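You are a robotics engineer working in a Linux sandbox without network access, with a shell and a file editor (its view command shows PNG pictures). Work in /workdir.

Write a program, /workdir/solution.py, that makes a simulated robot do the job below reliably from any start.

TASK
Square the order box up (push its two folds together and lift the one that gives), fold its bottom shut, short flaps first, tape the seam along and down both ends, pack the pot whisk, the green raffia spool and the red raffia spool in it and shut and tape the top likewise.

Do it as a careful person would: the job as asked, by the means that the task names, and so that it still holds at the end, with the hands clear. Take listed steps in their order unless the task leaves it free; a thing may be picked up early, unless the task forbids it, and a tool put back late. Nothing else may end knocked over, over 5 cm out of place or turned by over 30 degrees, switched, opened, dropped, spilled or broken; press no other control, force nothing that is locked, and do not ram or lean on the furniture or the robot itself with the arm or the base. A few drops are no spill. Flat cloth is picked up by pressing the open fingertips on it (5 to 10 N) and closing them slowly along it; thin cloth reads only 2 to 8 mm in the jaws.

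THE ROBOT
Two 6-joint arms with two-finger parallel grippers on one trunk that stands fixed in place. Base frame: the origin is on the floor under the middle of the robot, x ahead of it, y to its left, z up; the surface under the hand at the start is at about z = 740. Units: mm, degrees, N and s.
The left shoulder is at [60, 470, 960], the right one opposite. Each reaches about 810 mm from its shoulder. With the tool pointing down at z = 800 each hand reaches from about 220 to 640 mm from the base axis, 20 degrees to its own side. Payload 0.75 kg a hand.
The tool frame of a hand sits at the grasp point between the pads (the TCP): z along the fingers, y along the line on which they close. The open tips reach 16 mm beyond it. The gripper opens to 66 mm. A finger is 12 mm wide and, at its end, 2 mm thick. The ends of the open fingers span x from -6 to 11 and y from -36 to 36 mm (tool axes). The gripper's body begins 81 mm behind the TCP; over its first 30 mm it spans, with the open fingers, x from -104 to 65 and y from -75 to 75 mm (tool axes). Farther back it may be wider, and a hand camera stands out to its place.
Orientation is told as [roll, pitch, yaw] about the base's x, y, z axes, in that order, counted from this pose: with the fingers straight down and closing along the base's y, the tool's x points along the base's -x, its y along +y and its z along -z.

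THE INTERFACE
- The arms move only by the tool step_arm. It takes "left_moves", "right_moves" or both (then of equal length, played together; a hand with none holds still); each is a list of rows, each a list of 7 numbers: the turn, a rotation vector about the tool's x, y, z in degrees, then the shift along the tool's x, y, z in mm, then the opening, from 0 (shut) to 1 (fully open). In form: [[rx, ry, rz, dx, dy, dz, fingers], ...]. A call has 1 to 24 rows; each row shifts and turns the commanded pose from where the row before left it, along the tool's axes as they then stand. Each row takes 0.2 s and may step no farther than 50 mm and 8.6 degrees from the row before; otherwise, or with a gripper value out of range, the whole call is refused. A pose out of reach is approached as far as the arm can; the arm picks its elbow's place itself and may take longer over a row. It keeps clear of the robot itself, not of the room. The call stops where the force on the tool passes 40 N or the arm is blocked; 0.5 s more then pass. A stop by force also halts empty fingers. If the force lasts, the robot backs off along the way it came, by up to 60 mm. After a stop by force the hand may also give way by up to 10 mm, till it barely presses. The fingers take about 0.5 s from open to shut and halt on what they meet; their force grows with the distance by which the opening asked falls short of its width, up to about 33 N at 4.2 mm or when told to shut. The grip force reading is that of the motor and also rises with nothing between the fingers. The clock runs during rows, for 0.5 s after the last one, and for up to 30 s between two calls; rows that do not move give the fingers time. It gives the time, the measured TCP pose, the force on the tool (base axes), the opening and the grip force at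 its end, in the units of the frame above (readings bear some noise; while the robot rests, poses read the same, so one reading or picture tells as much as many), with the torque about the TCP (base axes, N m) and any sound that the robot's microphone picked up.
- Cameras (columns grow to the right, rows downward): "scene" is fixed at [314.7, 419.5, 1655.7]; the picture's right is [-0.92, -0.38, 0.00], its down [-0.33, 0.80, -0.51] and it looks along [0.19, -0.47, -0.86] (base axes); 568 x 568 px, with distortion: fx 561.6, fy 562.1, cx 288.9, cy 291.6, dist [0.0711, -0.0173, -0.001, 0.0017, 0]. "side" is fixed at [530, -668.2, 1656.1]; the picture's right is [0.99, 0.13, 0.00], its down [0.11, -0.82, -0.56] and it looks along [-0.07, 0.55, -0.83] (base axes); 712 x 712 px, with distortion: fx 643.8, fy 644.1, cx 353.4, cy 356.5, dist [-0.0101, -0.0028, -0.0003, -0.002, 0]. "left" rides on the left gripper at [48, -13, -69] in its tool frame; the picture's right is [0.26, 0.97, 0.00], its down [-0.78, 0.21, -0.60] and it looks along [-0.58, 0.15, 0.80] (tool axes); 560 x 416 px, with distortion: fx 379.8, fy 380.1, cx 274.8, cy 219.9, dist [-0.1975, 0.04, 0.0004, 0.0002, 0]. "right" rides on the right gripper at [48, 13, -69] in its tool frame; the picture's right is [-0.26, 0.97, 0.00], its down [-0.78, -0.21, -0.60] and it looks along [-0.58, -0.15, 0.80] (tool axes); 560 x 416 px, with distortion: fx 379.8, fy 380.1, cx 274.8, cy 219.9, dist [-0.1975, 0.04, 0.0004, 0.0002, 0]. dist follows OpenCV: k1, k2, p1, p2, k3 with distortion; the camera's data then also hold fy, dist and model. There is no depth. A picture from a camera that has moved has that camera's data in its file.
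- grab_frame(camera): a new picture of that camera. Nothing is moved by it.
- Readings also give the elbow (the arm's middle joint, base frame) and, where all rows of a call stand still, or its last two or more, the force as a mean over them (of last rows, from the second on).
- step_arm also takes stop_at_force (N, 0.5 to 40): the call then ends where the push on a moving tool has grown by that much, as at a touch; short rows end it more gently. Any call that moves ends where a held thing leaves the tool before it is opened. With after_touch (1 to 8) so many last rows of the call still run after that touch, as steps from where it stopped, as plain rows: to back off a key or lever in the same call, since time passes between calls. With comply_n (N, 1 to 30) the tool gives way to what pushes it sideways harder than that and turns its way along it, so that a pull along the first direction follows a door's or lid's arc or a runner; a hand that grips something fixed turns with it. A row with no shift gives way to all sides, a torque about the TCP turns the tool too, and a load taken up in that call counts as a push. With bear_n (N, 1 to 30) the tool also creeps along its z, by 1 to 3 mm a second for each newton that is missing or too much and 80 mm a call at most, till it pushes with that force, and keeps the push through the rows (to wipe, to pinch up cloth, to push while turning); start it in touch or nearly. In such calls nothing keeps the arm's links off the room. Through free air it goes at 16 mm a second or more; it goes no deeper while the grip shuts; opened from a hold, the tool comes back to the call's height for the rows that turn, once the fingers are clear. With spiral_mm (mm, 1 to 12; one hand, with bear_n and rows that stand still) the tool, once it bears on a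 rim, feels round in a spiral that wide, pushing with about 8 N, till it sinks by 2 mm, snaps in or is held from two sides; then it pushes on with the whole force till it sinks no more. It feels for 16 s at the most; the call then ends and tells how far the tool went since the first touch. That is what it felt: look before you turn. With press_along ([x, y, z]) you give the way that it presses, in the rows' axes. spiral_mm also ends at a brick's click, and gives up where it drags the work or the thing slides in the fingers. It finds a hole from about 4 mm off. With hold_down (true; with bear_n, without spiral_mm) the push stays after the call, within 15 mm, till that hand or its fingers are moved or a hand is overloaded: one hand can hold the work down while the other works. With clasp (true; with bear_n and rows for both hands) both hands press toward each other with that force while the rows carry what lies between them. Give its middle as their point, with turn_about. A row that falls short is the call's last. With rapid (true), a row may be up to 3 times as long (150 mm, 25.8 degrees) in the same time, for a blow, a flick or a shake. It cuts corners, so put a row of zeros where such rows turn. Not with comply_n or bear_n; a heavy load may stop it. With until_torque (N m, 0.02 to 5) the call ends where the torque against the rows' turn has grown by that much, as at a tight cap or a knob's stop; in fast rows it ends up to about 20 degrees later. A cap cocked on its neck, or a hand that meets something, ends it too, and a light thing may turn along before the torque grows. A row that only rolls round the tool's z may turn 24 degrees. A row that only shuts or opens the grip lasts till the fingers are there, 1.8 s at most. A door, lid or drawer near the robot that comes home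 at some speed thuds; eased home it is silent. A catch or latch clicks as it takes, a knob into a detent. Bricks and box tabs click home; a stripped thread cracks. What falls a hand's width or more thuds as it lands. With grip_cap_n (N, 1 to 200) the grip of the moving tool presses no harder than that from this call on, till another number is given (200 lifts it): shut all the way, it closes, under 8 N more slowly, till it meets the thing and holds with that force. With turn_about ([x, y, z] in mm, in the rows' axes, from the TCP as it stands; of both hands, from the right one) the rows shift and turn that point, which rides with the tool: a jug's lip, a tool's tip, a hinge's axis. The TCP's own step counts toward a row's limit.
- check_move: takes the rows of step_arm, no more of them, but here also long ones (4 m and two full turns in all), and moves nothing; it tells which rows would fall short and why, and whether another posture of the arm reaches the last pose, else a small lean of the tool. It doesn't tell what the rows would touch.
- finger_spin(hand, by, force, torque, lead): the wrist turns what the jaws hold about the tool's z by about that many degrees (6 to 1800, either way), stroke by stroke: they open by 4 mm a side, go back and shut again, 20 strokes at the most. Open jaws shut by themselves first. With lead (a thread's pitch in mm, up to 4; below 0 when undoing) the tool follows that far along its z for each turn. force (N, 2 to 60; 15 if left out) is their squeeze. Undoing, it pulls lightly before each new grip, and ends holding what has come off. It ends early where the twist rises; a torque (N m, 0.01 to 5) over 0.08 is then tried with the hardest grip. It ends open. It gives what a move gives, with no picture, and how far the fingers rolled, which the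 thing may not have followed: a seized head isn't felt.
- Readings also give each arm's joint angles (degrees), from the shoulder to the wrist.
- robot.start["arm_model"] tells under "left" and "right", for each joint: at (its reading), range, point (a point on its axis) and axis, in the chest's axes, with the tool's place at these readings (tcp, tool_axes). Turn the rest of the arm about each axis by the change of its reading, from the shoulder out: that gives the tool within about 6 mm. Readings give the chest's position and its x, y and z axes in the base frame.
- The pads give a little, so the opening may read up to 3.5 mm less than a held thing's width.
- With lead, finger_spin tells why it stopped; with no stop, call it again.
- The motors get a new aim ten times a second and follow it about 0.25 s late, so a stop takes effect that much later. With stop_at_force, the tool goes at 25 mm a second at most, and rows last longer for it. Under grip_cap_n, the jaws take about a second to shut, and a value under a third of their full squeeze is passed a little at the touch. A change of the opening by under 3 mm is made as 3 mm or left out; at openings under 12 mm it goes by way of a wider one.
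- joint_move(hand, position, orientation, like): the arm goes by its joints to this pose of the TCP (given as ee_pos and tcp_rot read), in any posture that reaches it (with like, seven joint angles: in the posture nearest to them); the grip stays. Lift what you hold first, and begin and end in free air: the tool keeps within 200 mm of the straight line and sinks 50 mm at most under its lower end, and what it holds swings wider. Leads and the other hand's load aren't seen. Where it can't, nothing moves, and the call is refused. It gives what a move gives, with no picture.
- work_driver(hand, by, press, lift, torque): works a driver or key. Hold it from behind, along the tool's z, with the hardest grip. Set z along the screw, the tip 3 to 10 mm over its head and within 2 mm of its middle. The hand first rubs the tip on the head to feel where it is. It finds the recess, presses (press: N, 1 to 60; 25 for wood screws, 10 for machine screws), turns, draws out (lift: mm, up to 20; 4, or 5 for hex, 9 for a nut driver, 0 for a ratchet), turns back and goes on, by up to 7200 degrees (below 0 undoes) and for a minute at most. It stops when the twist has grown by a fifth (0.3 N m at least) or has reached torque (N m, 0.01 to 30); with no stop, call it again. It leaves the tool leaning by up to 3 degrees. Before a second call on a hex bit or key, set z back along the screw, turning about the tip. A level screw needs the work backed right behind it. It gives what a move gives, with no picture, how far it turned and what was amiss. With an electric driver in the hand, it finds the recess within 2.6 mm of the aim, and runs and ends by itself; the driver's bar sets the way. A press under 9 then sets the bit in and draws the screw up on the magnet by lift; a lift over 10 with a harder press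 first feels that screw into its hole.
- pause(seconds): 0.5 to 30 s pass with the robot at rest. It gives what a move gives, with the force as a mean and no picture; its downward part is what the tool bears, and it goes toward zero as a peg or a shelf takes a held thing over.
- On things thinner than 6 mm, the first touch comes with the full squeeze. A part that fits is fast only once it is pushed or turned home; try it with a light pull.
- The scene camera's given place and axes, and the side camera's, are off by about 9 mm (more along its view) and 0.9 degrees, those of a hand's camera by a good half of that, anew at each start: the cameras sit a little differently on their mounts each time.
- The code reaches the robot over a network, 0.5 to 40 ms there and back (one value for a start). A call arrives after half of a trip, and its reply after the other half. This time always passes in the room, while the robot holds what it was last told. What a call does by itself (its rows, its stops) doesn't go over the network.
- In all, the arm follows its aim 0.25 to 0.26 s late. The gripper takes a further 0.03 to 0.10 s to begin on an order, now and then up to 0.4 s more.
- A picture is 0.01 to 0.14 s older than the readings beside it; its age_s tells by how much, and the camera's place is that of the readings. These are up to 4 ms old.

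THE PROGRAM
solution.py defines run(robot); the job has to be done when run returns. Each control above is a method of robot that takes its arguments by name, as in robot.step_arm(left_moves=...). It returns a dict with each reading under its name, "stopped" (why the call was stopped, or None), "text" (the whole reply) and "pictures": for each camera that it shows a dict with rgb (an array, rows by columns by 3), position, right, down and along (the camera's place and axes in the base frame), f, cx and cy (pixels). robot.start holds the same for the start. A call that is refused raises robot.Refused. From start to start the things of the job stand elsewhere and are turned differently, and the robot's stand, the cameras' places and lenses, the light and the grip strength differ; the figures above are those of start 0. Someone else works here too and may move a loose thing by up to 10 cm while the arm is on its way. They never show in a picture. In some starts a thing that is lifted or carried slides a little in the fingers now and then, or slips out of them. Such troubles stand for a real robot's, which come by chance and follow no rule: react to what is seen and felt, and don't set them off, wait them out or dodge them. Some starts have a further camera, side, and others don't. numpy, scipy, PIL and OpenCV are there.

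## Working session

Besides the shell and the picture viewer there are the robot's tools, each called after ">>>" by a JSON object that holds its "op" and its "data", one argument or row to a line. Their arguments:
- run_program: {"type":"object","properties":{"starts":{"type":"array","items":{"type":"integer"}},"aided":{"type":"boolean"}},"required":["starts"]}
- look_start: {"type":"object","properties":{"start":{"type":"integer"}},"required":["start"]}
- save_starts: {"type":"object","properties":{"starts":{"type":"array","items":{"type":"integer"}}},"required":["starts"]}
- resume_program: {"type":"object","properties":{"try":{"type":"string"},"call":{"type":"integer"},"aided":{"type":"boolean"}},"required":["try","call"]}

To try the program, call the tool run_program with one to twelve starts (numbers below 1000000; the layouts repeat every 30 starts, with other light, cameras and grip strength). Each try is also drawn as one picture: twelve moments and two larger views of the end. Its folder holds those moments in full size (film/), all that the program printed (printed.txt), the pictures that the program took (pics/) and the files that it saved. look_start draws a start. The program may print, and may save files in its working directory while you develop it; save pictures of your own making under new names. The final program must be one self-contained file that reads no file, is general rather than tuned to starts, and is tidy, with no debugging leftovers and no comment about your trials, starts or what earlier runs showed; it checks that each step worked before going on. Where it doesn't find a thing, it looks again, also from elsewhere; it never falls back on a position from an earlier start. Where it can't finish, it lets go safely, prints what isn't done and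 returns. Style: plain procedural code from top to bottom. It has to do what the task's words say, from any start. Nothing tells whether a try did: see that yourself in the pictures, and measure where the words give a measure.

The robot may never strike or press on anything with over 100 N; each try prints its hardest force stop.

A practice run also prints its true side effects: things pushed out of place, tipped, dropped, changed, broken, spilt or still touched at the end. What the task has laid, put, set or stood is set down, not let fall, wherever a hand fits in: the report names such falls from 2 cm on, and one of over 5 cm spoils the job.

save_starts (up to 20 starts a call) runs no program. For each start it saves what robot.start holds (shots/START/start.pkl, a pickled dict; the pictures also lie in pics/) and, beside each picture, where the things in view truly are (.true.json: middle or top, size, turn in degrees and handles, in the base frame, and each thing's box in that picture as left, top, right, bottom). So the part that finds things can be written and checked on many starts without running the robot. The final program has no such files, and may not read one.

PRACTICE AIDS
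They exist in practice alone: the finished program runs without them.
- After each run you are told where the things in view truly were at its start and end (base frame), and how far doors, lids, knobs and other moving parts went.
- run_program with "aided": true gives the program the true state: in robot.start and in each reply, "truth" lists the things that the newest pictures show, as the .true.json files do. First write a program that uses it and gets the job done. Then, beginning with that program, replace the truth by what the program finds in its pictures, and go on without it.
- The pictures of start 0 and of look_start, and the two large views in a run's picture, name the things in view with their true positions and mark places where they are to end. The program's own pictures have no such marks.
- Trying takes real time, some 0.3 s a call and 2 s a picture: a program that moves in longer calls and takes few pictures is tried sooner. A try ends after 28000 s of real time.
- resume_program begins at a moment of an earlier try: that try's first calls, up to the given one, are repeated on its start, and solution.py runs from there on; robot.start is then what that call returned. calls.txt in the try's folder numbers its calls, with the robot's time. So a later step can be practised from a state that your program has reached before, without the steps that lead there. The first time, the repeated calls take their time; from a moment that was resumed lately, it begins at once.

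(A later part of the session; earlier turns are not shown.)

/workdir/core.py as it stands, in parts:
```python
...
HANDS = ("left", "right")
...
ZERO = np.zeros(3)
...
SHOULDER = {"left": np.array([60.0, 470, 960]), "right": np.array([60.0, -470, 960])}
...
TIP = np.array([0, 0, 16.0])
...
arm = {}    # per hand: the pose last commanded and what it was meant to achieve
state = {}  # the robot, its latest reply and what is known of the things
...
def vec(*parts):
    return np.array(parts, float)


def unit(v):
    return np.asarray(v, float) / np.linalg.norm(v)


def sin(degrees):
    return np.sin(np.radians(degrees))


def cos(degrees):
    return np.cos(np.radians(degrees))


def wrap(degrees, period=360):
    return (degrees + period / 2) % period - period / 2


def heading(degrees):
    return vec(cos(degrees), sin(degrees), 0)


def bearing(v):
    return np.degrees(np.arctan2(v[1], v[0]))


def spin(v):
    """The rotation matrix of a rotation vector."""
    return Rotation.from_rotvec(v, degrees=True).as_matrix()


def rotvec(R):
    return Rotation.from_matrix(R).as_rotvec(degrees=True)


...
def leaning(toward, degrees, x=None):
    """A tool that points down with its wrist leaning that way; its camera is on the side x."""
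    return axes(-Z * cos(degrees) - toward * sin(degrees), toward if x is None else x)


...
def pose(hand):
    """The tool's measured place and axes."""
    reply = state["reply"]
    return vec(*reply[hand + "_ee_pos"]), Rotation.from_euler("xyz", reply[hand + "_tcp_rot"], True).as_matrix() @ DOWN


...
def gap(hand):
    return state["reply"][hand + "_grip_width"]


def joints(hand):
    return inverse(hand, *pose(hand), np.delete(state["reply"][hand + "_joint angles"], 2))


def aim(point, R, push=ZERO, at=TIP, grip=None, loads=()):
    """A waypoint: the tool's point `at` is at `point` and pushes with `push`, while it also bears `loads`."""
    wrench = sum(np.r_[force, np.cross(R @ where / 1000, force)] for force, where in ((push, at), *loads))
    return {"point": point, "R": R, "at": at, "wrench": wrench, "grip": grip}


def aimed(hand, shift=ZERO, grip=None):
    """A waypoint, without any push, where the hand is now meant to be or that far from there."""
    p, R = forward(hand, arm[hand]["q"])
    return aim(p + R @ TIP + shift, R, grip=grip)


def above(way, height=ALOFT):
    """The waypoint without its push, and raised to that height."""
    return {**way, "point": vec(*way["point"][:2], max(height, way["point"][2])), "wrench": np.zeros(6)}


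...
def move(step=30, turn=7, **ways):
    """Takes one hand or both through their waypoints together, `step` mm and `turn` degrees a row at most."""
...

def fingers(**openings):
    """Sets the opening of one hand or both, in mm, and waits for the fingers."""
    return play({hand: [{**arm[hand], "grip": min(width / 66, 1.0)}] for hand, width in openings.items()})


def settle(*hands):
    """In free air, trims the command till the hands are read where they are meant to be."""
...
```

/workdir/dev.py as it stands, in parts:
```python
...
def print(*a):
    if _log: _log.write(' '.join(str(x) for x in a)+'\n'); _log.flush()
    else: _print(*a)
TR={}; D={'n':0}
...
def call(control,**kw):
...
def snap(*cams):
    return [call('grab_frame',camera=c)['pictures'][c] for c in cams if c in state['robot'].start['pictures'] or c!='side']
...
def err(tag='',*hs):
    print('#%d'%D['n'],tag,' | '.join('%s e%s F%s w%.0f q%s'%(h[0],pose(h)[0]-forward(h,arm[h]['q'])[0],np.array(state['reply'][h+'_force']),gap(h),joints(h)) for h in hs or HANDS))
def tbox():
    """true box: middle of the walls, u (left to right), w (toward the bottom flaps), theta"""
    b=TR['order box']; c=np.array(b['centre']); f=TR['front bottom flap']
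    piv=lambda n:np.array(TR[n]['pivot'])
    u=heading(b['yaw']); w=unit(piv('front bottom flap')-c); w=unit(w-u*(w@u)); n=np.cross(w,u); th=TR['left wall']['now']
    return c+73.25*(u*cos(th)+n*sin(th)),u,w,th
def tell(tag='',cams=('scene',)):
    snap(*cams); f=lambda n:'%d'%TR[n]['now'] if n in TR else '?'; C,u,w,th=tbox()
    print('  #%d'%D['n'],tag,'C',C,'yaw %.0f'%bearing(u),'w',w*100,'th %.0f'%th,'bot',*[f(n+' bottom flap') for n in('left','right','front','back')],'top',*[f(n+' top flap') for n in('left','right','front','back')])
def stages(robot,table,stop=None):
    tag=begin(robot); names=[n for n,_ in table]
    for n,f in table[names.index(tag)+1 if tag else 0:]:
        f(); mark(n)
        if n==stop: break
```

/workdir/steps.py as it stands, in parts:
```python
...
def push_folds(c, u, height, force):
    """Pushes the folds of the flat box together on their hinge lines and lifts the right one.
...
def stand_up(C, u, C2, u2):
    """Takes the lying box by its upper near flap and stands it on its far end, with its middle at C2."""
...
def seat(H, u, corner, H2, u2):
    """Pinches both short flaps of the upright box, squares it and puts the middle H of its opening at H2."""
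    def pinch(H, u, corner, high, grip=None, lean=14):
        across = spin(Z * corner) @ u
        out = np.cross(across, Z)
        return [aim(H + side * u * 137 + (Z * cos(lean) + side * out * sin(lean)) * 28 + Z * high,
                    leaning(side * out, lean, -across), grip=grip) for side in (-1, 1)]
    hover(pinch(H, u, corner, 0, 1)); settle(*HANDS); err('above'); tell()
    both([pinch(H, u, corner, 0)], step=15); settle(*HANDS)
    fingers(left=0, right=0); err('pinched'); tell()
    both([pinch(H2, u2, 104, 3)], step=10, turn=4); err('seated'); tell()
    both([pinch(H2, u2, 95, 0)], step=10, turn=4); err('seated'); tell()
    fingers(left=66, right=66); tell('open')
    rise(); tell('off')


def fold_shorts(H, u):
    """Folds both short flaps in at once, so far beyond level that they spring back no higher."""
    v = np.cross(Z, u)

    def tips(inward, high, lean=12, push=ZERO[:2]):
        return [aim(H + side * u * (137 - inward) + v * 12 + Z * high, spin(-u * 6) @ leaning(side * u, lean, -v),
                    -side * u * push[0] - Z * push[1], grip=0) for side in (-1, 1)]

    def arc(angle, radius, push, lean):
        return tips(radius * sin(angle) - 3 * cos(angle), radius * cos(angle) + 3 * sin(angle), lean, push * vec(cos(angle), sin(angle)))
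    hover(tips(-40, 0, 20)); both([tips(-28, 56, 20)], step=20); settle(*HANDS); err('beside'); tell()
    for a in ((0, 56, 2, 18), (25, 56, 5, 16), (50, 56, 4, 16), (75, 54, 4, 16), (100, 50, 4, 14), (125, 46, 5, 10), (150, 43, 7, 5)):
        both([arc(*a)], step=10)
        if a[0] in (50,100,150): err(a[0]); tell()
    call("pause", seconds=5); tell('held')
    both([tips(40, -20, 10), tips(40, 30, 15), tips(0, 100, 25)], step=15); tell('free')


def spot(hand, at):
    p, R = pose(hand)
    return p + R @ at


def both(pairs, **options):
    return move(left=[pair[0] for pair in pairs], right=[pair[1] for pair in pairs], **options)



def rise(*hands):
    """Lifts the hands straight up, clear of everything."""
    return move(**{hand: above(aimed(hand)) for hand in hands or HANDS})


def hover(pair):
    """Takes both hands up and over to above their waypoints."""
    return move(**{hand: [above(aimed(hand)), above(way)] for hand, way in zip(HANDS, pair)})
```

View /workdir/v/a.png

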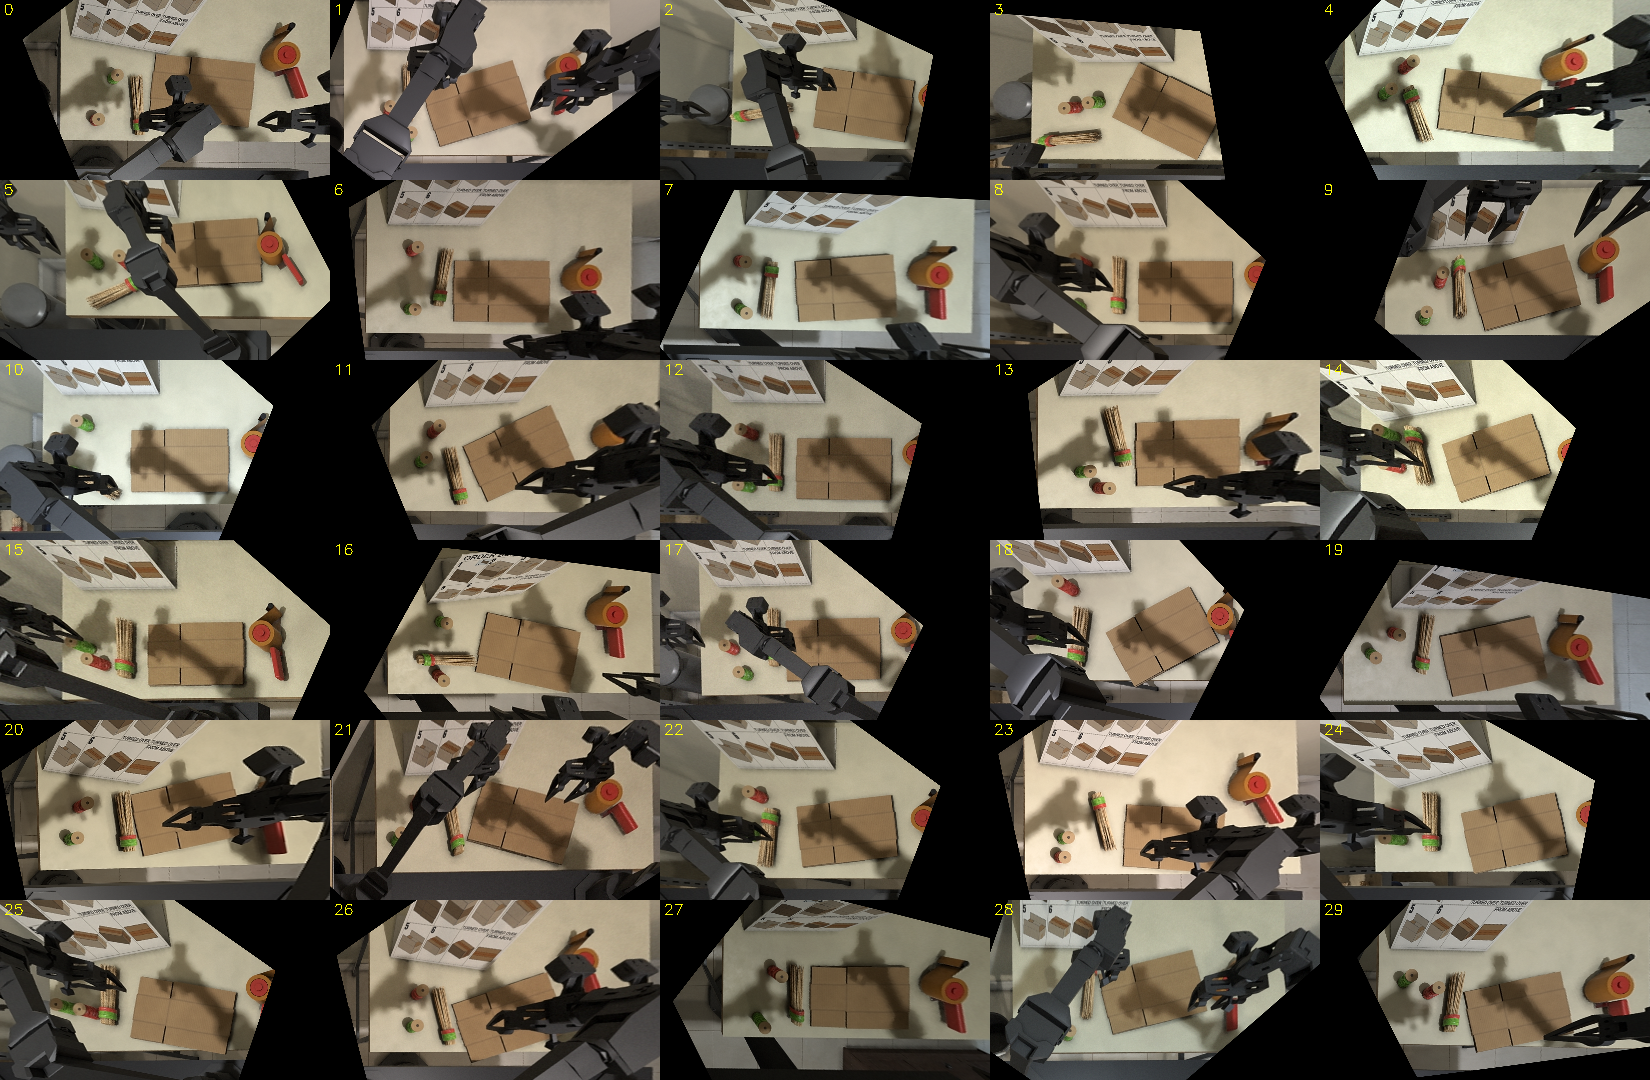

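```bash
cd /workdir
python3 - <<'E'
s=open('steps.py').read()
s=s.replace("(125, 46, 5, 10), (150, 43, 7, 5))","(125, 46, 5, 10), (145, 43, 6, 5), (160, 42, 9, 0))").replace("if a[0] in (50,100,150)","if a[0] in (160,)").replace('call("pause", seconds=5); tell(\'held\')','call("pause", seconds=2)')
s=s.replace("pinch(H2, u2, 104, 3)","pinch(H2, u2, 100, 3)").replace("pinch(H2, u2, 95, 0)","pinch(H2, u2, 91, 0)")
b=s.index('def spot(')
s=s[:b]+'''def fold_longs(H, u):
    """Folds both long flaps in; the left hand's open fingers stay on them, one on each."""
    v = np.cross(Z, u)
    holder, helper = leaning(-u, 33), leaning(unit(u * 0.4 - v), 42)

    def touch(angle, out):
        return 73 - 58 * sin(angle) + 3 * cos(angle) + out, 58 * cos(angle) + 3 * sin(angle)

    def far(angle, push, out=0):
        across, high = touch(angle, out)
        if across > 33:
            return aim(H - u * 55 + v * across + Z * high, holder, -push * (v * cos(angle) + Z * sin(angle)), TIP + holder.T @ v * 33, 1)
        return aim(H - u * 55 + Z * (40 * cos(angle) / sin(angle) + 2), holder, -2 * push * sin(angle) * Z, grip=1)

    def near(angle, push, out=0):
        across, high = touch(angle, out)
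        return aim(H - u * 45 - v * across + Z * high, helper, push * (v * cos(angle) - Z * sin(angle)), grip=0)
    hover((far(0, 0, 18), near(0, 0, 28))); settle(*HANDS); tell('hover',('scene','left','right'))
    both([(far(0, 0, 18), near(0, 0, 28))], step=20); settle(*HANDS); err('beside'); tell()
    for a, b, push in ((0, 0, 3), (15, 25, 8), (35, 50, 8), (52, 68, 7), (65, 75, 7)):
        both([(far(a, push), near(b, push))], step=8); err(a); tell()
    move(right=[near(60, 0, 20), above(near(60, 0, 90))])
    move(left=far(90, 9), step=6); err('held'); tell()


ROLLER, PINCH, GUN_MIDDLE = vec(142, -52, 0), vec(-57, -17, 0), vec(20, -8, 0)


def take_gun(g, a):
    """Takes the tape gun by its handle and lifts it; it swings nose down in the fingers."""
    Rg = spin(Z * bearing(a))
    point = g + Rg @ PINCH
    skew = 180 + bearing(point - SHOULDER["right"]) - bearing(a)
    skew = wrap(skew) - np.clip(wrap(skew), -168, 168)
    R = spin(Z * skew) @ leaning(a, 0)
    move(right=aim(point + Z * 110, R, at=ZERO, grip=1)); settle("right"); tell('over',('right',))
    move(right=aim(point - Z * 2, R, at=ZERO), step=15); settle("right")
    fingers(right=0); err('gun','right')
    move(right=aim(point + Z * 260, R, Z * 4.5, at=ZERO), step=15); gunrep('lift')


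def gun_at(point, u, pitch, push=ZERO):
    """A waypoint for the right hand with the gun's roller at this point and the gun upright along u."""
    Rg = spin(Z * bearing(u)) @ spin(Y * pitch) @ spin(X * 90)
    grasp = np.diag([1.0, -1, -1]) @ spin(Y * state["swing"])
    return aim(point, Rg @ grasp, push, grasp.T @ (ROLLER - PINCH), loads=[(Z * 4.5, grasp.T @ (GUN_MIDDLE - PINCH))])


def tape(H, u):
    """Runs one strip of tape up the right wall, along the seam and down the left wall, and tears it off."""
    v = np.cross(Z, u)

    def roll(along, high, pitch, inward=0, down=0):
        return gun_at(H + u * along + Z * (high + 2.5), u, pitch, -u * inward - Z * down)
    move(right=roll(230, 60, 100)); settle("right"); gunrep('ready',('scene','left','side','right'))
    move(right=[roll(215, -20, 135), roll(185, -62, 150)], step=15); settle("right"); gunrep('near',('scene','left','side','right'))
    move(right=[roll(160, -62, 150), roll(153, -62, 150, 10)], step=7); gunrep('wall')
    move(right=roll(153, -5, 150, 10, -2), step=7); gunrep('up')
    move(right=[roll(150, 7, 135, 8, 5), roll(141, 12, 115, 4, 10), roll(115, 12, 97, 3, 11)], step=7, turn=4); gunrep('corner',('scene','left','side'))
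    move(right=roll(25, 12, 95, 3, 11), step=9); gunrep('top',('scene','left','side'))
    side = leaning(unit(v - u * 0.6), 45)
    spot = H - u * 30 + v * 58 + Z * 2
    move(left=[aimed("left", Z * 30), aim(spot + Z * 35, side, grip=0), aim(spot, side), aim(spot, side, -Z * 20)], step=12); err('side'); tell()
    move(right=roll(-120, 12, 90, 3, 11), step=9); gunrep('end')
    move(right=[roll(-141, 12, 75, 0, 10), roll(-150, 7, 55, -7, 8), roll(-153, -5, 42, -10, 3)], step=7, turn=4); gunrep('round')
    move(right=roll(-153, -64, 40, -10, 3), step=7); gunrep('down')
    move(right=[roll(-175, -64, 45), roll(-215, -20, 65)], step=10); gunrep('off')
    move(right=roll(-215, 80, 85), step=10); gunrep('cut')
    rise("left"); tell()


'''+s[b:]
open('steps.py','w').write(s)
s=open('dev.py').read()
s+='''
def gunrep(tag='',cams=('scene','side')):
    TR.pop('red tape gun',0); tell(tag,cams); g=TR.get('red tape gun'); err(' ','right'); print('      heard',state['heard'][-3:],len(state['heard']))
    if not g: return
    c=np.array(g['centre']); h=np.array(g['handles'][0]); p,R0=pose('right')
    def res(x):
        R=spin(x)
        return np.r_[(c+R@vec(-93.4,-17,0)-h),(np.degrees(np.arccos(R[2,2]))-g['tilt']),0.1*(R[:,1]+R0[:,1])*57,wrap(bearing(R[:,0])-g['yaw'])*np.hypot(R[0,0],R[1,0])]
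    Rg=spin(least_squares(res,rotvec(R0@spin(Y*-50)@np.diag([1.,-1,-1]))).x); C,u,w,th=tbox(); d=c+Rg@ROLLER-C-Z*63
    print('      roller uvz',vec(d@u,d@np.cross(Z,u),d[2]),'rel',-rotvec(R0.T@Rg@np.diag([1.,-1,-1])),'pinch',Rg.T@(p-c),'c',Rg[:,2]*100)
'''
open('dev.py','w').write(s)
E
cat > e1.py <<'E'

CLOSE=vec(385,-150,0); CU=heading(-48.5)
def sq():
    b=TR['order box']; c=np.array(b['centre']); c[2]=740; push_folds(c,heading(b['yaw']),8.7,22)
def up():
    C,u,w,th=tbox(); stand_up(C,u,CLOSE+Z*875,CU)
def se():
    C,u,w,th=tbox(); seat(C+Z*57,u,th,CLOSE+Z*933,CU)
def sh():
    C,u,w,th=tbox(); fold_shorts(C+Z*57,u)
def lo():
    C,u,w,th=tbox(); fold_longs(C+Z*61,u)
def gu():
    move(right=[above(aimed('right')),aim(vec(380,-540,1000),leaning(-X,0),grip=1)]); snap('right','scene','side'); g=TR['red tape gun']; print(g)
    a=heading(g['yaw']); c=np.array(g['centre']); move(right=aim(c+spin(Z*g['yaw'])@PINCH+Z*100,leaning(-a,0))); snap('right'); state['gun']=(c,a)
    take_gun(c,a); state['swing']=55
def ta():
    C,u,w,th=tbox(); tape(C+Z*61,u)
def run(robot):
    stages(robot,[('square',sq),('up',up),('seat',se),('shorts',sh),('longs',lo),('gun',gu),('tape',ta)],'gun')
E
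./mk dev.py steps.py e1.py
```

```text
(no output)
```

>>> {"op": "resume_program", "data": {
  "try": "046_start7",
  "call": 64,
  "aided": true
}}

```text
start 7: the program ran to its end; ended at 139 s after 54 calls; force stops 0; side effects: order box back bottom is still touched; order box front bottom is still touched; order gun is still touched; picture: runs/047_start7/film.png
truly, at the start (base frame, mm): order box middle [418.0, -122.0, 742.0], turned -85.0 degrees; pot whisk middle [418.0, 147.0, 764.0], turned 85.0 degrees; order box inside top [364.0, -126.0, 818.0], turned -85.0 degrees; green raffia spool middle [327.0, 262.0, 768.0], turned 8.0 degrees; red raffia spool middle [539.0, 269.0, 768.0], turned 23.0 degrees; order box front bottom flap middle [320.0, -130.0, 742.0], turned to 0.0 degrees (shut 90.0, open 0.0); order box left bottom flap middle [318.0, -67.0, 748.0], turned to 0.0 degrees (shut 90.0, open 0.0); order box left wall middle [413.0, -59.0, 748.0], turned to 2.0 degrees (shut 90.0, open 0.0); order box back bottom flap middle [332.0, -279.0, 751.0], turned to 0.0 degrees (shut 90.0, open 0.0); order box back wall middle [430.0, -271.0, 751.0], turned to 178.0 degrees (shut 90.0, open 0.0); order box left top flap middle [507.0, -51.0, 748.0], turned to 0.0 degrees (shut 90.0, open 0.0); order box front top flap middle [517.0, -113.0, 742.0], turned to 0.0 degrees (shut 90.0, open 0.0); order box right bottom flap middle [341.0, -341.0, 744.0], turned to -0.0 degrees (shut 90.0, open 0.0); order box right wall middle [436.0, -334.0, 744.0], turned to 2.0 degrees (shut 90.0, open 0.0); order box back top flap middle [529.0, -263.0, 751.0], turned to 0.0 degrees (shut 90.0, open 0.0); order box right top flap middle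 [530.0, -326.0, 744.0], turned to -0.0 degrees (shut 90.0, open 0.0)
truly, at the end (base frame, mm): order box middle [344.0, -192.0, 876.0], turned -42.0 degrees; pot whisk middle [418.0, 147.0, 764.0], turned 85.0 degrees; order box inside top [395.0, -135.0, 931.0], turned -42.0 degrees; green raffia spool middle [327.0, 262.0, 768.0], turned 8.0 degrees; red raffia spool middle [539.0, 269.0, 768.0], turned 23.0 degrees; order box left bottom flap middle [321.0, -70.0, 933.0], turned to 90.7 degrees (shut 90.0, open 0.0); order box front bottom flap middle [369.0, -164.0, 943.0], turned to 81.1 degrees (shut 90.0, open 0.0); red tape gun middle [456.0, -540.0, 1000.0], turned 1.0 degrees; order box back bottom flap middle [425.0, -110.0, 937.0], turned to 90.4 degrees (shut 90.0, open 0.0); order box left wall middle [293.0, -44.0, 876.0], turned to 87.8 degrees (shut 90.0, open 0.0); order box back wall middle [450.0, -81.0, 876.0], turned to 92.2 degrees (shut 90.0, open 0.0); order box right bottom flap middle [474.0, -203.0, 932.0], turned to 92.5 degrees (shut 90.0, open 0.0); order box left top flap middle [293.0, -44.0, 781.0], turned to -0.0 degrees (shut 90.0, open 0.0); order box front top flap middle [345.0, -192.0, 778.0], turned to 1.4 degrees (shut 90.0, open 0.0); order box back top flap middle [449.0, -83.0, 778.0], turned to 3.1 degrees (shut 90.0, open 0.0); order box right wall middle [501.0, -230.0, 876.0], turned to 87.8 degrees (shut 90.0, open 0.0)
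truly, parts that move: order box front bottom flap turns from 90 (shut) to 0 (open) degrees: 0 at the start, 0 to 81.1 on the way, 81.1 at the end; order box left bottom flap turns from 90 (shut) to 0 (open) degrees: 0 at the start, -12.1 to 156.8 on the way, 90.7 at the end; order box left wall turns from 90 (shut) to 0 (open) degrees: 2 at the start, 2 to 105 on the way, 87.8 at the end; order box back bottom flap turns from 90 (shut) to 0 (open) degrees: 0 at the start, -0.8 to 90.4 on the way, 90.4 at the end; order box back wall turns from 90 (shut) to 0 (open) degrees: 178 at the start, 75 to 178 on the way, 92.2 at the end; order box left top flap turns from 90 (shut) to 0 (open) degrees: 0 at the start, 0 to 0 on the way, -0 at the end; order box front top flap turns from 90 (shut) to 0 (open) degrees: 0 at the start, -3.6 to 1.4 on the way, 1.4 at the end; order box right bottom flap turns from 90 (shut) to 0 (open) degrees: -0 at the start, -9.9 to 160.2 on the way, 92.5 at the end
```

```bash
cd /workdir; ./L; ./Y 4 330 - scene 2:10 390 -150 930 230 right 1: 0 0 0 0
```

```text
/workdir/runs/047_start7/
resumed 046_start7/state/78.2.pkl seat 0.3
#69 beside l e[1 -1 -2] F[1 -3 4] w0 q[66 20 76 -0 63 109] | r e[0 1 -4] F[20 8 3] w0 q[18 39 46 17 109 -19]
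  #70  C [380 -147 876] yaw -48 w [0 0 100] th 97 bot -1 -1 0 1 top 0 0 0 1
#78 160 l e[4 2 -0] F[-4 11 0] w0 q[62 50 39 6 89 103] | r e[-0 3 0] F[0 12 8] w0 q[31 32 73 -1 81 -11]
  #79  C [381 -144 877] yaw -47 w [0 0 100] th 90 bot 156 160 0 0 top 0 0 0 3
  #82 free C [381 -148 876] yaw -48 w [0 0 100] th 90 bot 90 92 0 0 top 0 0 0 1
== MARK shorts call 82 t 100.0
  #89 hover C [381 -148 876] yaw -48 w [0 0 100] th 90 bot 90 92 0 0 top 0 0 0 1
#91 beside l e[-0 1 -0] F[11 -19 3] w66 q[61 33 58 -8 57 15] | r e[-0 0 -1] F[-0 0 6] w0 q[46 -23 134 23 31 -33]
  #92  C [381 -148 876] yaw -48 w [0 0 100] th 90 bot 90 92 0 0 top 0 0 0 1
#93 0 l e[-6 -1 5] F[-6 19 -6] w66 q[63 34 56 -9 59 18] | r e[0 1 1] F[-8 -4 -1] w0 q[46 -18 129 23 31 -34]
  #94  C [382 -146 876] yaw -45 w [0 0 100] th 87 bot 90 92 3 2 top 0 0 0 1
#95 15 l e[4 4 4] F[-2 24 -3] w66 q[64 35 54 -10 60 18] | r e[1 -1 -1] F[-11 -11 2] w0 q[45 -13 125 26 29 -36]
  #96  C [395 -141 876] yaw -42 w [0 0 100] th 87 bot 90 92 20 15 top 0 0 0 3
#97 35 l e[6 5 5] F[1 19 1] w66 q[65 36 52 -11 60 20] | r e[0 -1 -1] F[-12 -9 4] w0 q[45 -8 123 28 27 -39]
  #98  C [395 -141 876] yaw -42 w [0 0 100] th 87 bot 90 92 49 33 top 0 0 0 3
#99 52 l e[5 5 0] F[4 -7 12] w66 q[67 38 54 -12 58 21] | r e[2 1 4] F[-7 -6 7] w0 q[45 -5 122 31 24 -43]
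  #100  C [399 -136 876] yaw -42 w [0 0 100] th 87 bot 90 92 66 61 top 0 0 -3 7
#101 65 l e[2 4 -2] F[5 -7 15] w65 q[67 38 56 -12 56 22] | r e[3 2 5] F[1 -0 12] w0 q[45 -4 122 33 23 -45]
  #102  C [400 -135 876] yaw -42 w [0 0 100] th 87 bot 90 92 75 77 top 0 0 -3 8
#104 held l e[-4 0 7] F[4 -12 27] w64 q[67 38 59 -13 52 24] | r e[0 -2 2] F[2 0 -5] w0 q[46 -29 124 17 46 -25]
  #105  C [395 -139 876] yaw -42 w [0 0 100] th 88 bot 90 92 80 90 top 0 0 1 3
== MARK longs call 105 t 119.1
{'name': 'red tape gun', 'centre': [460.0, -536.0, 769.0], 'size': [307.0, 125.0, 58.0], 'yaw': 4.0, 'tilt': 0, 'foot_top_z': [740.0, 798.0], 'handles': [[368.0, -559.0, 
  #113 over C [395 -139 876] yaw -42 w [0 0 100] th 88 bot 90 92 81 90 top 0 0 1 3
#116 gun r e[0 0 -1] F[8 -3 -0] w22 q[-14 24 120 0 36 162]
  #118 lift C [395 -139 876] yaw -42 w [0 0 100] th 88 bot 90 92 81 90 top 0 0 1 3
#118   r e[-0 0 1] F[4 -1 -10] w22 q[-14 -1 96 0 84 161]
      heard [] 0
      roller uvz [436 -214 -16] rel [2 34 -3] pinch [-60 -16 -5] c [56 5 83]
== MARK gun call 118 t 138.8
```

View /workdir/v/a.png

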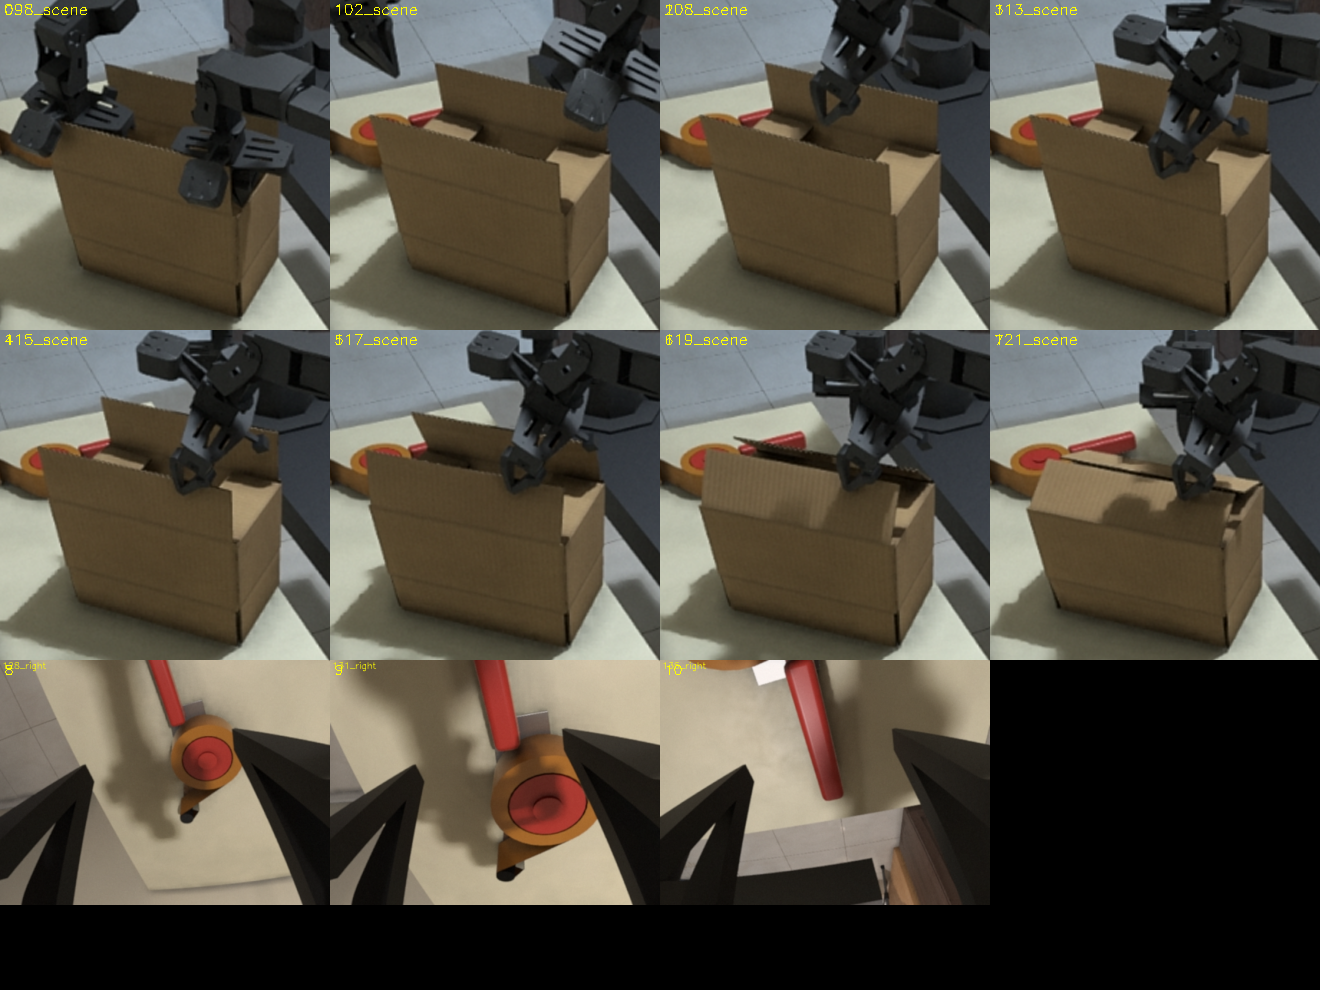

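```bash
cd /workdir; python3 - <<'E'
s=open('steps.py').read()
s=s.replace("H - u * 45 - v * across","H - u * 65 - v * across").replace('call("pause", seconds=2)','call("pause", seconds=5)')
s=s.replace('''gunrep('lift')
''','''gunrep('lift')
    place = vec(400, -500, 1040)
    move(right=[aim(place, R, Z * 4.5, at=ZERO), aim(place, leaning(-X, 0), Z * 4.5, at=ZERO)]); gunrep('turned')
''')
a=s.index('    def roll(along'); b=s.index("    rise(\"left\"); tell()")
s=s[:a]+'''    off = ZERO.copy()
    def roll(along, high, pitch, inward=0, down=0):
        return gun_at(H + u * along + Z * (high + 2.5) - off, u, pitch, -u * inward - Z * down)
    for _ in range(2):
        move(right=roll(200, 20, 100)); settle("right"); d,rel=gunrep('ready',('scene','left','side','right'))
        if _==0: state['swing']=rel
    off+=u*(d[0]-200)+v*d[1]+Z*(d[2]-20); print('off',off)
    move(right=[roll(195, -20, 125), roll(180, -62, 142)], step=15); settle("right"); gunrep('near',('scene','left','side','right'))
    move(right=[roll(160, -62, 142), roll(153, -62, 142, 10)], step=7); gunrep('wall')
    move(right=roll(153, -5, 142, 10, -2), step=7); gunrep('up')
    move(right=[roll(150, 7, 130, 8, 5), roll(141, 12, 110, 4, 10), roll(115, 12, 92, 3, 11)], step=7, turn=4); gunrep('corner',('scene','left','side'))
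    move(right=roll(25, 12, 88, 3, 11), step=9); gunrep('top',('scene','left','side'))
    side = leaning(unit(v - u * 0.6), 45)
    spot = H - u * 30 + v * 58 + Z * 2
    move(left=[aimed("left", Z * 30), aim(spot + Z * 35, side, grip=0), aim(spot, side), aim(spot, side, -Z * 20)], step=12); err('side'); tell()
    move(right=roll(-120, 12, 75, 3, 11), step=9); gunrep('end')
    move(right=[roll(-141, 12, 62, 0, 10), roll(-150, 7, 42, -7, 8), roll(-153, -5, 25, -10, 3)], step=7, turn=4); gunrep('round')
    move(right=roll(-153, -64, 22, -10, 3), step=7); gunrep('down')
    move(right=[roll(-175, -64, 30), roll(-215, -20, 55)], step=10); gunrep('off')
    move(right=roll(-215, 80, 85), step=10); gunrep('cut')
'''+s[b:]
open('steps.py','w').write(s)
s=open('dev.py').read()
s=s.replace("'c',Rg[:,2]*100)\n","'c',Rg[:,2]*100)\n    return vec(d@u,d@np.cross(Z,u),d[2]),-rotvec(R0.T@Rg@np.diag([1.,-1,-1]))[1]\n").replace("print('      heard',state['heard'][-3:],len(state['heard']))","")
open('dev.py','w').write(s)
s=open('e1.py').read()
s=s.replace("state['swing']=55","state['swing']=40").replace("],'gun')","])")
open('e1.py','w').write(s)
E
./mk dev.py steps.py e1.py
```

```text
(no output)
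```

>>> {"op": "resume_program", "data": {
  "try": "046_start7",
  "call": 64,
  "aided": true
}}

```text
start 7: the program ran to its end; ended at 204 s after 101 calls; force stops 0; side effects: order gun is still touched; picture: runs/048_start7/film.png
truly, at the start (base frame, mm): order box middle [418.0, -122.0, 742.0], turned -85.0 degrees; pot whisk middle [418.0, 147.0, 764.0], turned 85.0 degrees; order box inside top [364.0, -126.0, 818.0], turned -85.0 degrees; green raffia spool middle [327.0, 262.0, 768.0], turned 8.0 degrees; red raffia spool middle [539.0, 269.0, 768.0], turned 23.0 degrees; order box front bottom flap middle [320.0, -130.0, 742.0], turned to 0.0 degrees (shut 90.0, open 0.0); order box left bottom flap middle [318.0, -67.0, 748.0], turned to 0.0 degrees (shut 90.0, open 0.0); order box left wall middle [413.0, -59.0, 748.0], turned to 2.0 degrees (shut 90.0, open 0.0); order box back bottom flap middle [332.0, -279.0, 751.0], turned to 0.0 degrees (shut 90.0, open 0.0); order box back wall middle [430.0, -271.0, 751.0], turned to 178.0 degrees (shut 90.0, open 0.0); order box left top flap middle [507.0, -51.0, 748.0], turned to 0.0 degrees (shut 90.0, open 0.0); order box front top flap middle [517.0, -113.0, 742.0], turned to 0.0 degrees (shut 90.0, open 0.0); order box right bottom flap middle [341.0, -341.0, 744.0], turned to -0.0 degrees (shut 90.0, open 0.0); order box right wall middle [436.0, -334.0, 744.0], turned to 2.0 degrees (shut 90.0, open 0.0); order box back top flap middle [529.0, -263.0, 751.0], turned to 0.0 degrees (shut 90.0, open 0.0); order box right top flap middle [530.0, -326.0, 744.0], turned to -0.0 degrees (shut 90.0, open 0.0)
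truly, at the end (base frame, mm): order box middle [319.0, -37.0, 876.0], turned -117.0 degrees; pot whisk middle [418.0, 147.0, 764.0], turned 85.0 degrees; order box inside top [387.0, -72.0, 931.0], turned -117.0 degrees; green raffia spool middle [327.0, 262.0, 768.0], turned 8.0 degrees; red raffia spool middle [539.0, 269.0, 768.0], turned 23.0 degrees; red tape gun middle [289.0, -8.0, 1179.0], turned 27.0 degrees; order box back bottom flap middle [427.0, -100.0, 963.0], turned to 47.5 degrees (shut 90.0, open 0.0); order box front bottom flap middle [312.0, -34.0, 975.0], turned to -10.8 degrees (shut 90.0, open 0.0); order box left bottom flap middle [430.0, 15.0, 931.0], turned to 93.0 degrees (shut 90.0, open 0.0); order box right bottom flap middle [340.0, -166.0, 929.0], turned to 95.8 degrees (shut 90.0, open 0.0); order box back wall middle [452.0, -113.0, 876.0], turned to 92.6 degrees (shut 90.0, open 0.0); order box left wall middle [449.0, 49.0, 876.0], turned to 87.4 degrees (shut 90.0, open 0.0); order box right wall middle [322.0, -199.0, 876.0], turned to 87.4 degrees (shut 90.0, open 0.0); order box back top flap middle [452.0, -113.0, 778.0], turned to 0.3 degrees (shut 90.0, open 0.0); order box front top flap middle [318.0, -37.0, 778.0], turned to -0.4 degrees (shut 90.0, open 0.0); order box left top flap middle [449.0, 49.0, 782.0], turned to -0.0 degrees (shut 90.0, open 0.0)
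truly, parts that move: order box front bottom flap turns from 90 (shut) to 0 (open) degrees: 0 at the start, -38.4 to 84.9 on the way, -10.8 at the end; order box left bottom flap turns from 90 (shut) to 0 (open) degrees: 0 at the start, -1.2 to 156.8 on the way, 93 at the end; order box left wall turns from 90 (shut) to 0 (open) degrees: 2 at the start, 2 to 97.2 on the way, 87.4 at the end; order box back bottom flap turns from 90 (shut) to 0 (open) degrees: 0 at the start, 0 to 90.5 on the way, 47.5 at the end; order box back wall turns from 90 (shut) to 0 (open) degrees: 178 at the start, 82.8 to 178 on the way, 92.6 at the end; order box left top flap turns from 90 (shut) to 0 (open) degrees: 0 at the start, 0 to 0 on the way, -0 at the end; order box front top flap turns from 90 (shut) to 0 (open) degrees: 0 at the start, -1.8 to 3.3 on the way, -0.4 at the end; order box right bottom flap turns from 90 (shut) to 0 (open) degrees: -0 at the start, -1.1 to 161 on the way, 95.8 at the end
```

```bash
cd /workdir; ./L | grep -v '^#[0-9]* [0-9]* l e' | sed 's/w \[0 0 100\]//; s/ top .*//'
```

```text
/workdir/runs/048_start7/
resumed 046_start7/state/78.2.pkl seat 0.3
#69 beside l e[1 -0 -1] F[-1 1 -4] w0 q[66 20 76 -1 63 109] | r e[0 0 2] F[5 2 -4] w0 q[18 39 45 17 109 -19]
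  #70  C [380 -147 876] yaw -48  th 97 bot -1 -1 0 1
  #79  C [379 -146 877] yaw -47  th 89 bot 156 160 0 0
  #82 free C [381 -149 876] yaw -47  th 90 bot 93 96 0 0
== MARK shorts call 82 t 103.3
  #88 hover C [381 -149 876] yaw -47  th 90 bot 93 96 0 0
#90 beside l e[0 0 -0] F[12 -21 3] w66 q[61 33 57 -9 58 17] | r e[0 1 1] F[0 -1 5] w0 q[50 -23 133 20 31 -29]
  #91  C [381 -149 876] yaw -47  th 90 bot 93 96 0 0
  #93  C [380 -149 876] yaw -47  th 89 bot 93 96 4 3
  #95  C [384 -143 876] yaw -48  th 87 bot 93 95 21 14
  #97  C [384 -144 876] yaw -48  th 87 bot 93 95 49 37
  #99  C [386 -141 876] yaw -48  th 87 bot 93 95 72 59
  #101  C [386 -141 876] yaw -48  th 87 bot 93 95 84 67
#103 held l e[-1 1 7] F[4 -12 26] w65 q[68 38 58 -14 53 26] | r e[0 -2 4] F[3 2 -4] w0 q[50 -29 123 13 45 -20]
  #104  C [382 -144 876] yaw -48  th 88 bot 93 95 83 90
== MARK longs call 104 t 121.9
{'name': 'red tape gun', 'centre': [460.0, -536.0, 769.0], 'size': [307.0, 125.0, 58.0], 'yaw': 4.0, 'tilt': 0, 'foot_top_z': [740.0, 798.0], 'handles': [[368.0, -559.0, 
  #112 over C [382 -144 876] yaw -48  th 88 bot 93 95 83 90
#116 gun r e[-0 0 2] F[2 -0 -1] w22 q[-14 24 120 0 37 162]
  #118 lift C [382 -145 876] yaw -48  th 87 bot 93 95 83 90
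#118   r e[-3 -0 2] F[2 -0 -9] w22 q[-14 -1 97 0 85 161]
      roller uvz [465 -145 7] rel [2 26 -2] pinch [-60 -15 -2] c [44 6 90]
  #121 turned C [382 -145 876] yaw -48  th 87 bot 93 95 83 90
#121   r e[-3 1 2] F[8 -1 -4] w22 q[-5 -4 98 0 86 -5]
      roller uvz [126 -347 26] rel [-5 23 0] pinch [-62 -20 -3] c [-38 8 92]
== MARK gun call 121 t 149.0
  #126 ready C [382 -145 876] yaw -48  th 87 bot 93 95 83 90
#126   r e[1 0 1] F[-11 -0 -9] w22 q[1 9 76 41 63 -45]
      roller uvz [199 -61 13] rel [-2 21 1] pinch [-73 -12 6] c [-69 -66 32]
  #131 ready C [382 -145 876] yaw -48  th 87 bot 93 95 83 90
#131   r e[1 -0 0] F[14 0 -4] w22 q[-1 3 94 69 48 -69]
      roller uvz [186 7 3] rel [2 21 1] pinch [-77 -5 6] c [-73 -69 -1]
off [-5 15 -17]
  #138 near C [382 -145 876] yaw -48  th 87 bot 93 95 83 90
#138   r e[-1 -1 -2] F[-10 2 -3] w22 q[-15 34 85 86 70 -62]
      roller uvz [168 -8 -61] rel [0 19 0] pinch [-86 -13 7] c [-72 -69 2]
  #140 wall C [382 -145 876] yaw -48  th 87 bot 93 95 83 90
#140   r e[-3 9 -7] F[18 -9 -9] w24 q[-12 31 91 87 68 -67]
      roller uvz [152 -19 -94] rel [0 17 8] pinch [-85 -9 9] c [-67 -74 4]
  #142 up C [382 -145 876] yaw -48  th 87 bot 93 95 83 90
#142   r e[-4 17 -6] F[6 -6 -11] w24 q[-11 26 88 85 69 -59]
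      roller uvz [152 -20 -43] rel [0 15 9] pinch [-85 -11 9] c [-64 -77 3]
  #146 corner C [382 -145 876] yaw -48  th 87 bot 93 95 83 90
#146   r e[3 -2 -20] F[15 -2 -3] w23 q[12 -9 107 57 34 -65]
      roller uvz [153 -20 -11] rel [5 19 9] pinch [-71 -4 7] c [-65 -75 9]
  #149
#149   r e[12 -13 -19] F[16 -0 0] w26 q[32 -16 113 21 19 -33]
      roller uvz [141 -30 7] rel [4 16 19] pinch [-66 -7 6] c [-66 -73 17]
   #150 stopped in row 19 (left hand): the held thing left the tool; the commanded pose is now the measured one
     #150 l rows 24 sum [72 1 17] first [-1 2 18] tip [404 -82 974] F [1 -1 -0] trim [0 -13 -3 2 -1 -0] slip [10 10 10 -10 -10 10]
#150 side l e[0 -0 -0] F[1 -1 -0] w0 q[46 47 41 41 70 -68] | r e[0 0 0] F[-2 -0 -1] w22 q[35 -17 113 24 19 -26]
  #151  C [419 -104 877] yaw -83  th 92 bot 93 98 44 50
  #154 end C [382 -75 876] yaw -116  th 87 bot 93 95 12 49
#154   r e[4 2 -14] F[8 11 -3] w22 q[74 -7 104 -63 40 56]
      roller uvz [16 -48 14] rel [-2 26 3] pinch [-61 -16 6] c [-75 -66 -5]
  #157 round C [382 -73 876] yaw -117  th 87 bot 93 95 -4 48
#157   r e[48 -15 11] F[3 -12 1] w22 q[93 27 81 -88 75 40]
      roller uvz [3 -39 47] rel [-5 28 0] pinch [-53 -28 2] c [-75 -65 -14]
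  #159 down C [382 -73 876] yaw -117  th 88 bot 93 95 -5 48
#159   r e[45 -7 23] F[4 1 13] w26 q[94 34 84 -93 76 40]
      roller uvz [10 -28 73] rel [-2 26 15] pinch [-57 -33 0] c [-72 -69 -2]
  #161 off C [383 -73 876] yaw -117  th 87 bot 93 95 -38 47
#161   r e[13 0 9] F[2 12 -1] w25 q[94 18 81 -77 65 53]
      roller uvz [-12 -90 43] rel [-2 27 13] pinch [-58 -23 3] c [-70 -71 -9]
  #163 cut C [383 -73 877] yaw -117  th 87 bot 93 95 -10 47
#163   r e[-2 4 2] F[-1 8 -5] w22 q[82 -2 83 -54 50 54]
      roller uvz [-77 -127 101] rel [-2 41 2] pinch [-70 -18 4] c [-69 -62 -36]
  #165  C [383 -73 876] yaw -117  th 87 bot 93 95 -10 47
== MARK tape call 165 t 204.4
```

```bash
cd /workdir
python3 - <<'E'
s=open('steps.py').read()
a=s.index('def take_gun'); b=s.index('def gun_at')
s=s[:a]+'''def raised_handle(g, a, dip):
    """A waypoint for the hand on the gun's handle, with the gun tipped that far about its nose."""
    nose = g + spin(Z * bearing(a)) @ vec(153, PINCH[1], -29)
    point = nose + spin(np.cross(Z, a) * dip) @ (a * (PINCH[0] - 153) + Z * 29)
    skew = wrap(180 + bearing(g + a * PINCH[0] - SHOULDER["right"]) - bearing(a))
    return aim(point, spin(Z * (skew - np.clip(skew, -166, 166))) @ leaning(a, 0), Z * 2.5 * (dip > 0), GRASP)


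def take_gun(g, a):
    """Takes the tape gun by its handle. In a light grip it swings nose down, along the fingers."""
    start = raised_handle(g, a, 0)
    move(right={**above(start, 860), "grip": 1}); settle("right"); tell('over',('right',))
    move(right=start, step=15); settle("right")
    fingers(right=0, grip_cap_n=10); err('gun','right')
    move(right=[raised_handle(g, a, dip) for dip in (10, 25, 40, SWING)], step=15); gunrep('tipped',('side','scene'))
    fingers(right=0, grip_cap_n=200); call("pause", seconds=0.5)
    place = aim(vec(420, -500, 1020), start["R"], Z * 4.5, GRASP)
    move(right=[above(aimed("right"), 980), place, {**place, "R": leaning(-X, 0)}]); gunrep('turned')


'''+s[b:]
s=s.replace("ROLLER, PINCH, GUN_MIDDLE = vec(142, -52, 0), vec(-57, -17, 0), vec(20, -8, 0)","ROLLER, PINCH, GUN_MIDDLE = vec(142, -52, 0), vec(-57, -17, 0), vec(20, -8, 0)\nGRASP, SWING = vec(0, 0, -8), 50")
s=s.replace("grasp.T @ (ROLLER - PINCH), loads=[(Z * 4.5, grasp.T @ (GUN_MIDDLE - PINCH))])","GRASP + grasp.T @ (ROLLER - PINCH), loads=[(Z * 4.5, grasp.T @ (GUN_MIDDLE - PINCH))])")
open('steps.py','w').write(s)
s=open('core.py').read()
s=s.replace('''def fingers(**openings):''','''def fingers(grip_cap_n=None, **openings):''').replace('''for hand, width in openings.items()})''','''for hand, width in openings.items()},
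                **({"grip_cap_n": grip_cap_n} if grip_cap_n else {}))''')
open('core.py','w').write(s)
s=open('dev.py').read()
s=s.replace("    print('      roller uvz'","    D.setdefault('gd',[]).append((tag,joints('right'),arm['right']['slip'],arm['right']['wrench'],g,Rg,gap('right'))); pickle.dump(D['gd'],open('gd.pkl','wb'))\n    print('      roller uvz'")
open('dev.py','w').write(s)
E
cat > e2.py <<'E'

def gu():
    move(left=aim(vec(300,330,1080),leaning(-X,0)),right=aim(vec(380,-540,1000),leaning(-X,0),grip=1)); snap('right','scene','side'); g=TR['red tape gun']
    a=heading(g['yaw']); c=np.array(g['centre']); move(right=aim(c+spin(Z*g['yaw'])@PINCH+Z*100,leaning(-a,0))); snap('right'); state['gun']=(c,a)
    take_gun(c,a); state['swing']=50
def cal():
    u=heading(-48.5); H=vec(385,-150,938)
    seq=[(200,20,100),(160,-60,150),(160,0,150),(140,12,115),(100,12,90),(0,12,88),(-120,12,75),(-150,7,42),(-155,0,15),(-155,-60,10),(-155,-120,10),(-150,-60,50),(0,-60,88),(140,-60,115),(160,-110,145),(200,20,100)]
    for s,z,al in seq:
        move(right=gun_at(H+u*s+Z*z,u,al)); gunrep('%d %d %d'%(s,z,al),('side','scene') if 1 else ())
def run(robot):
    stages(robot,[('gun',gu),('cal',cal)])
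E
./mk dev.py steps.py e2.py
```

```text
(no output)
```

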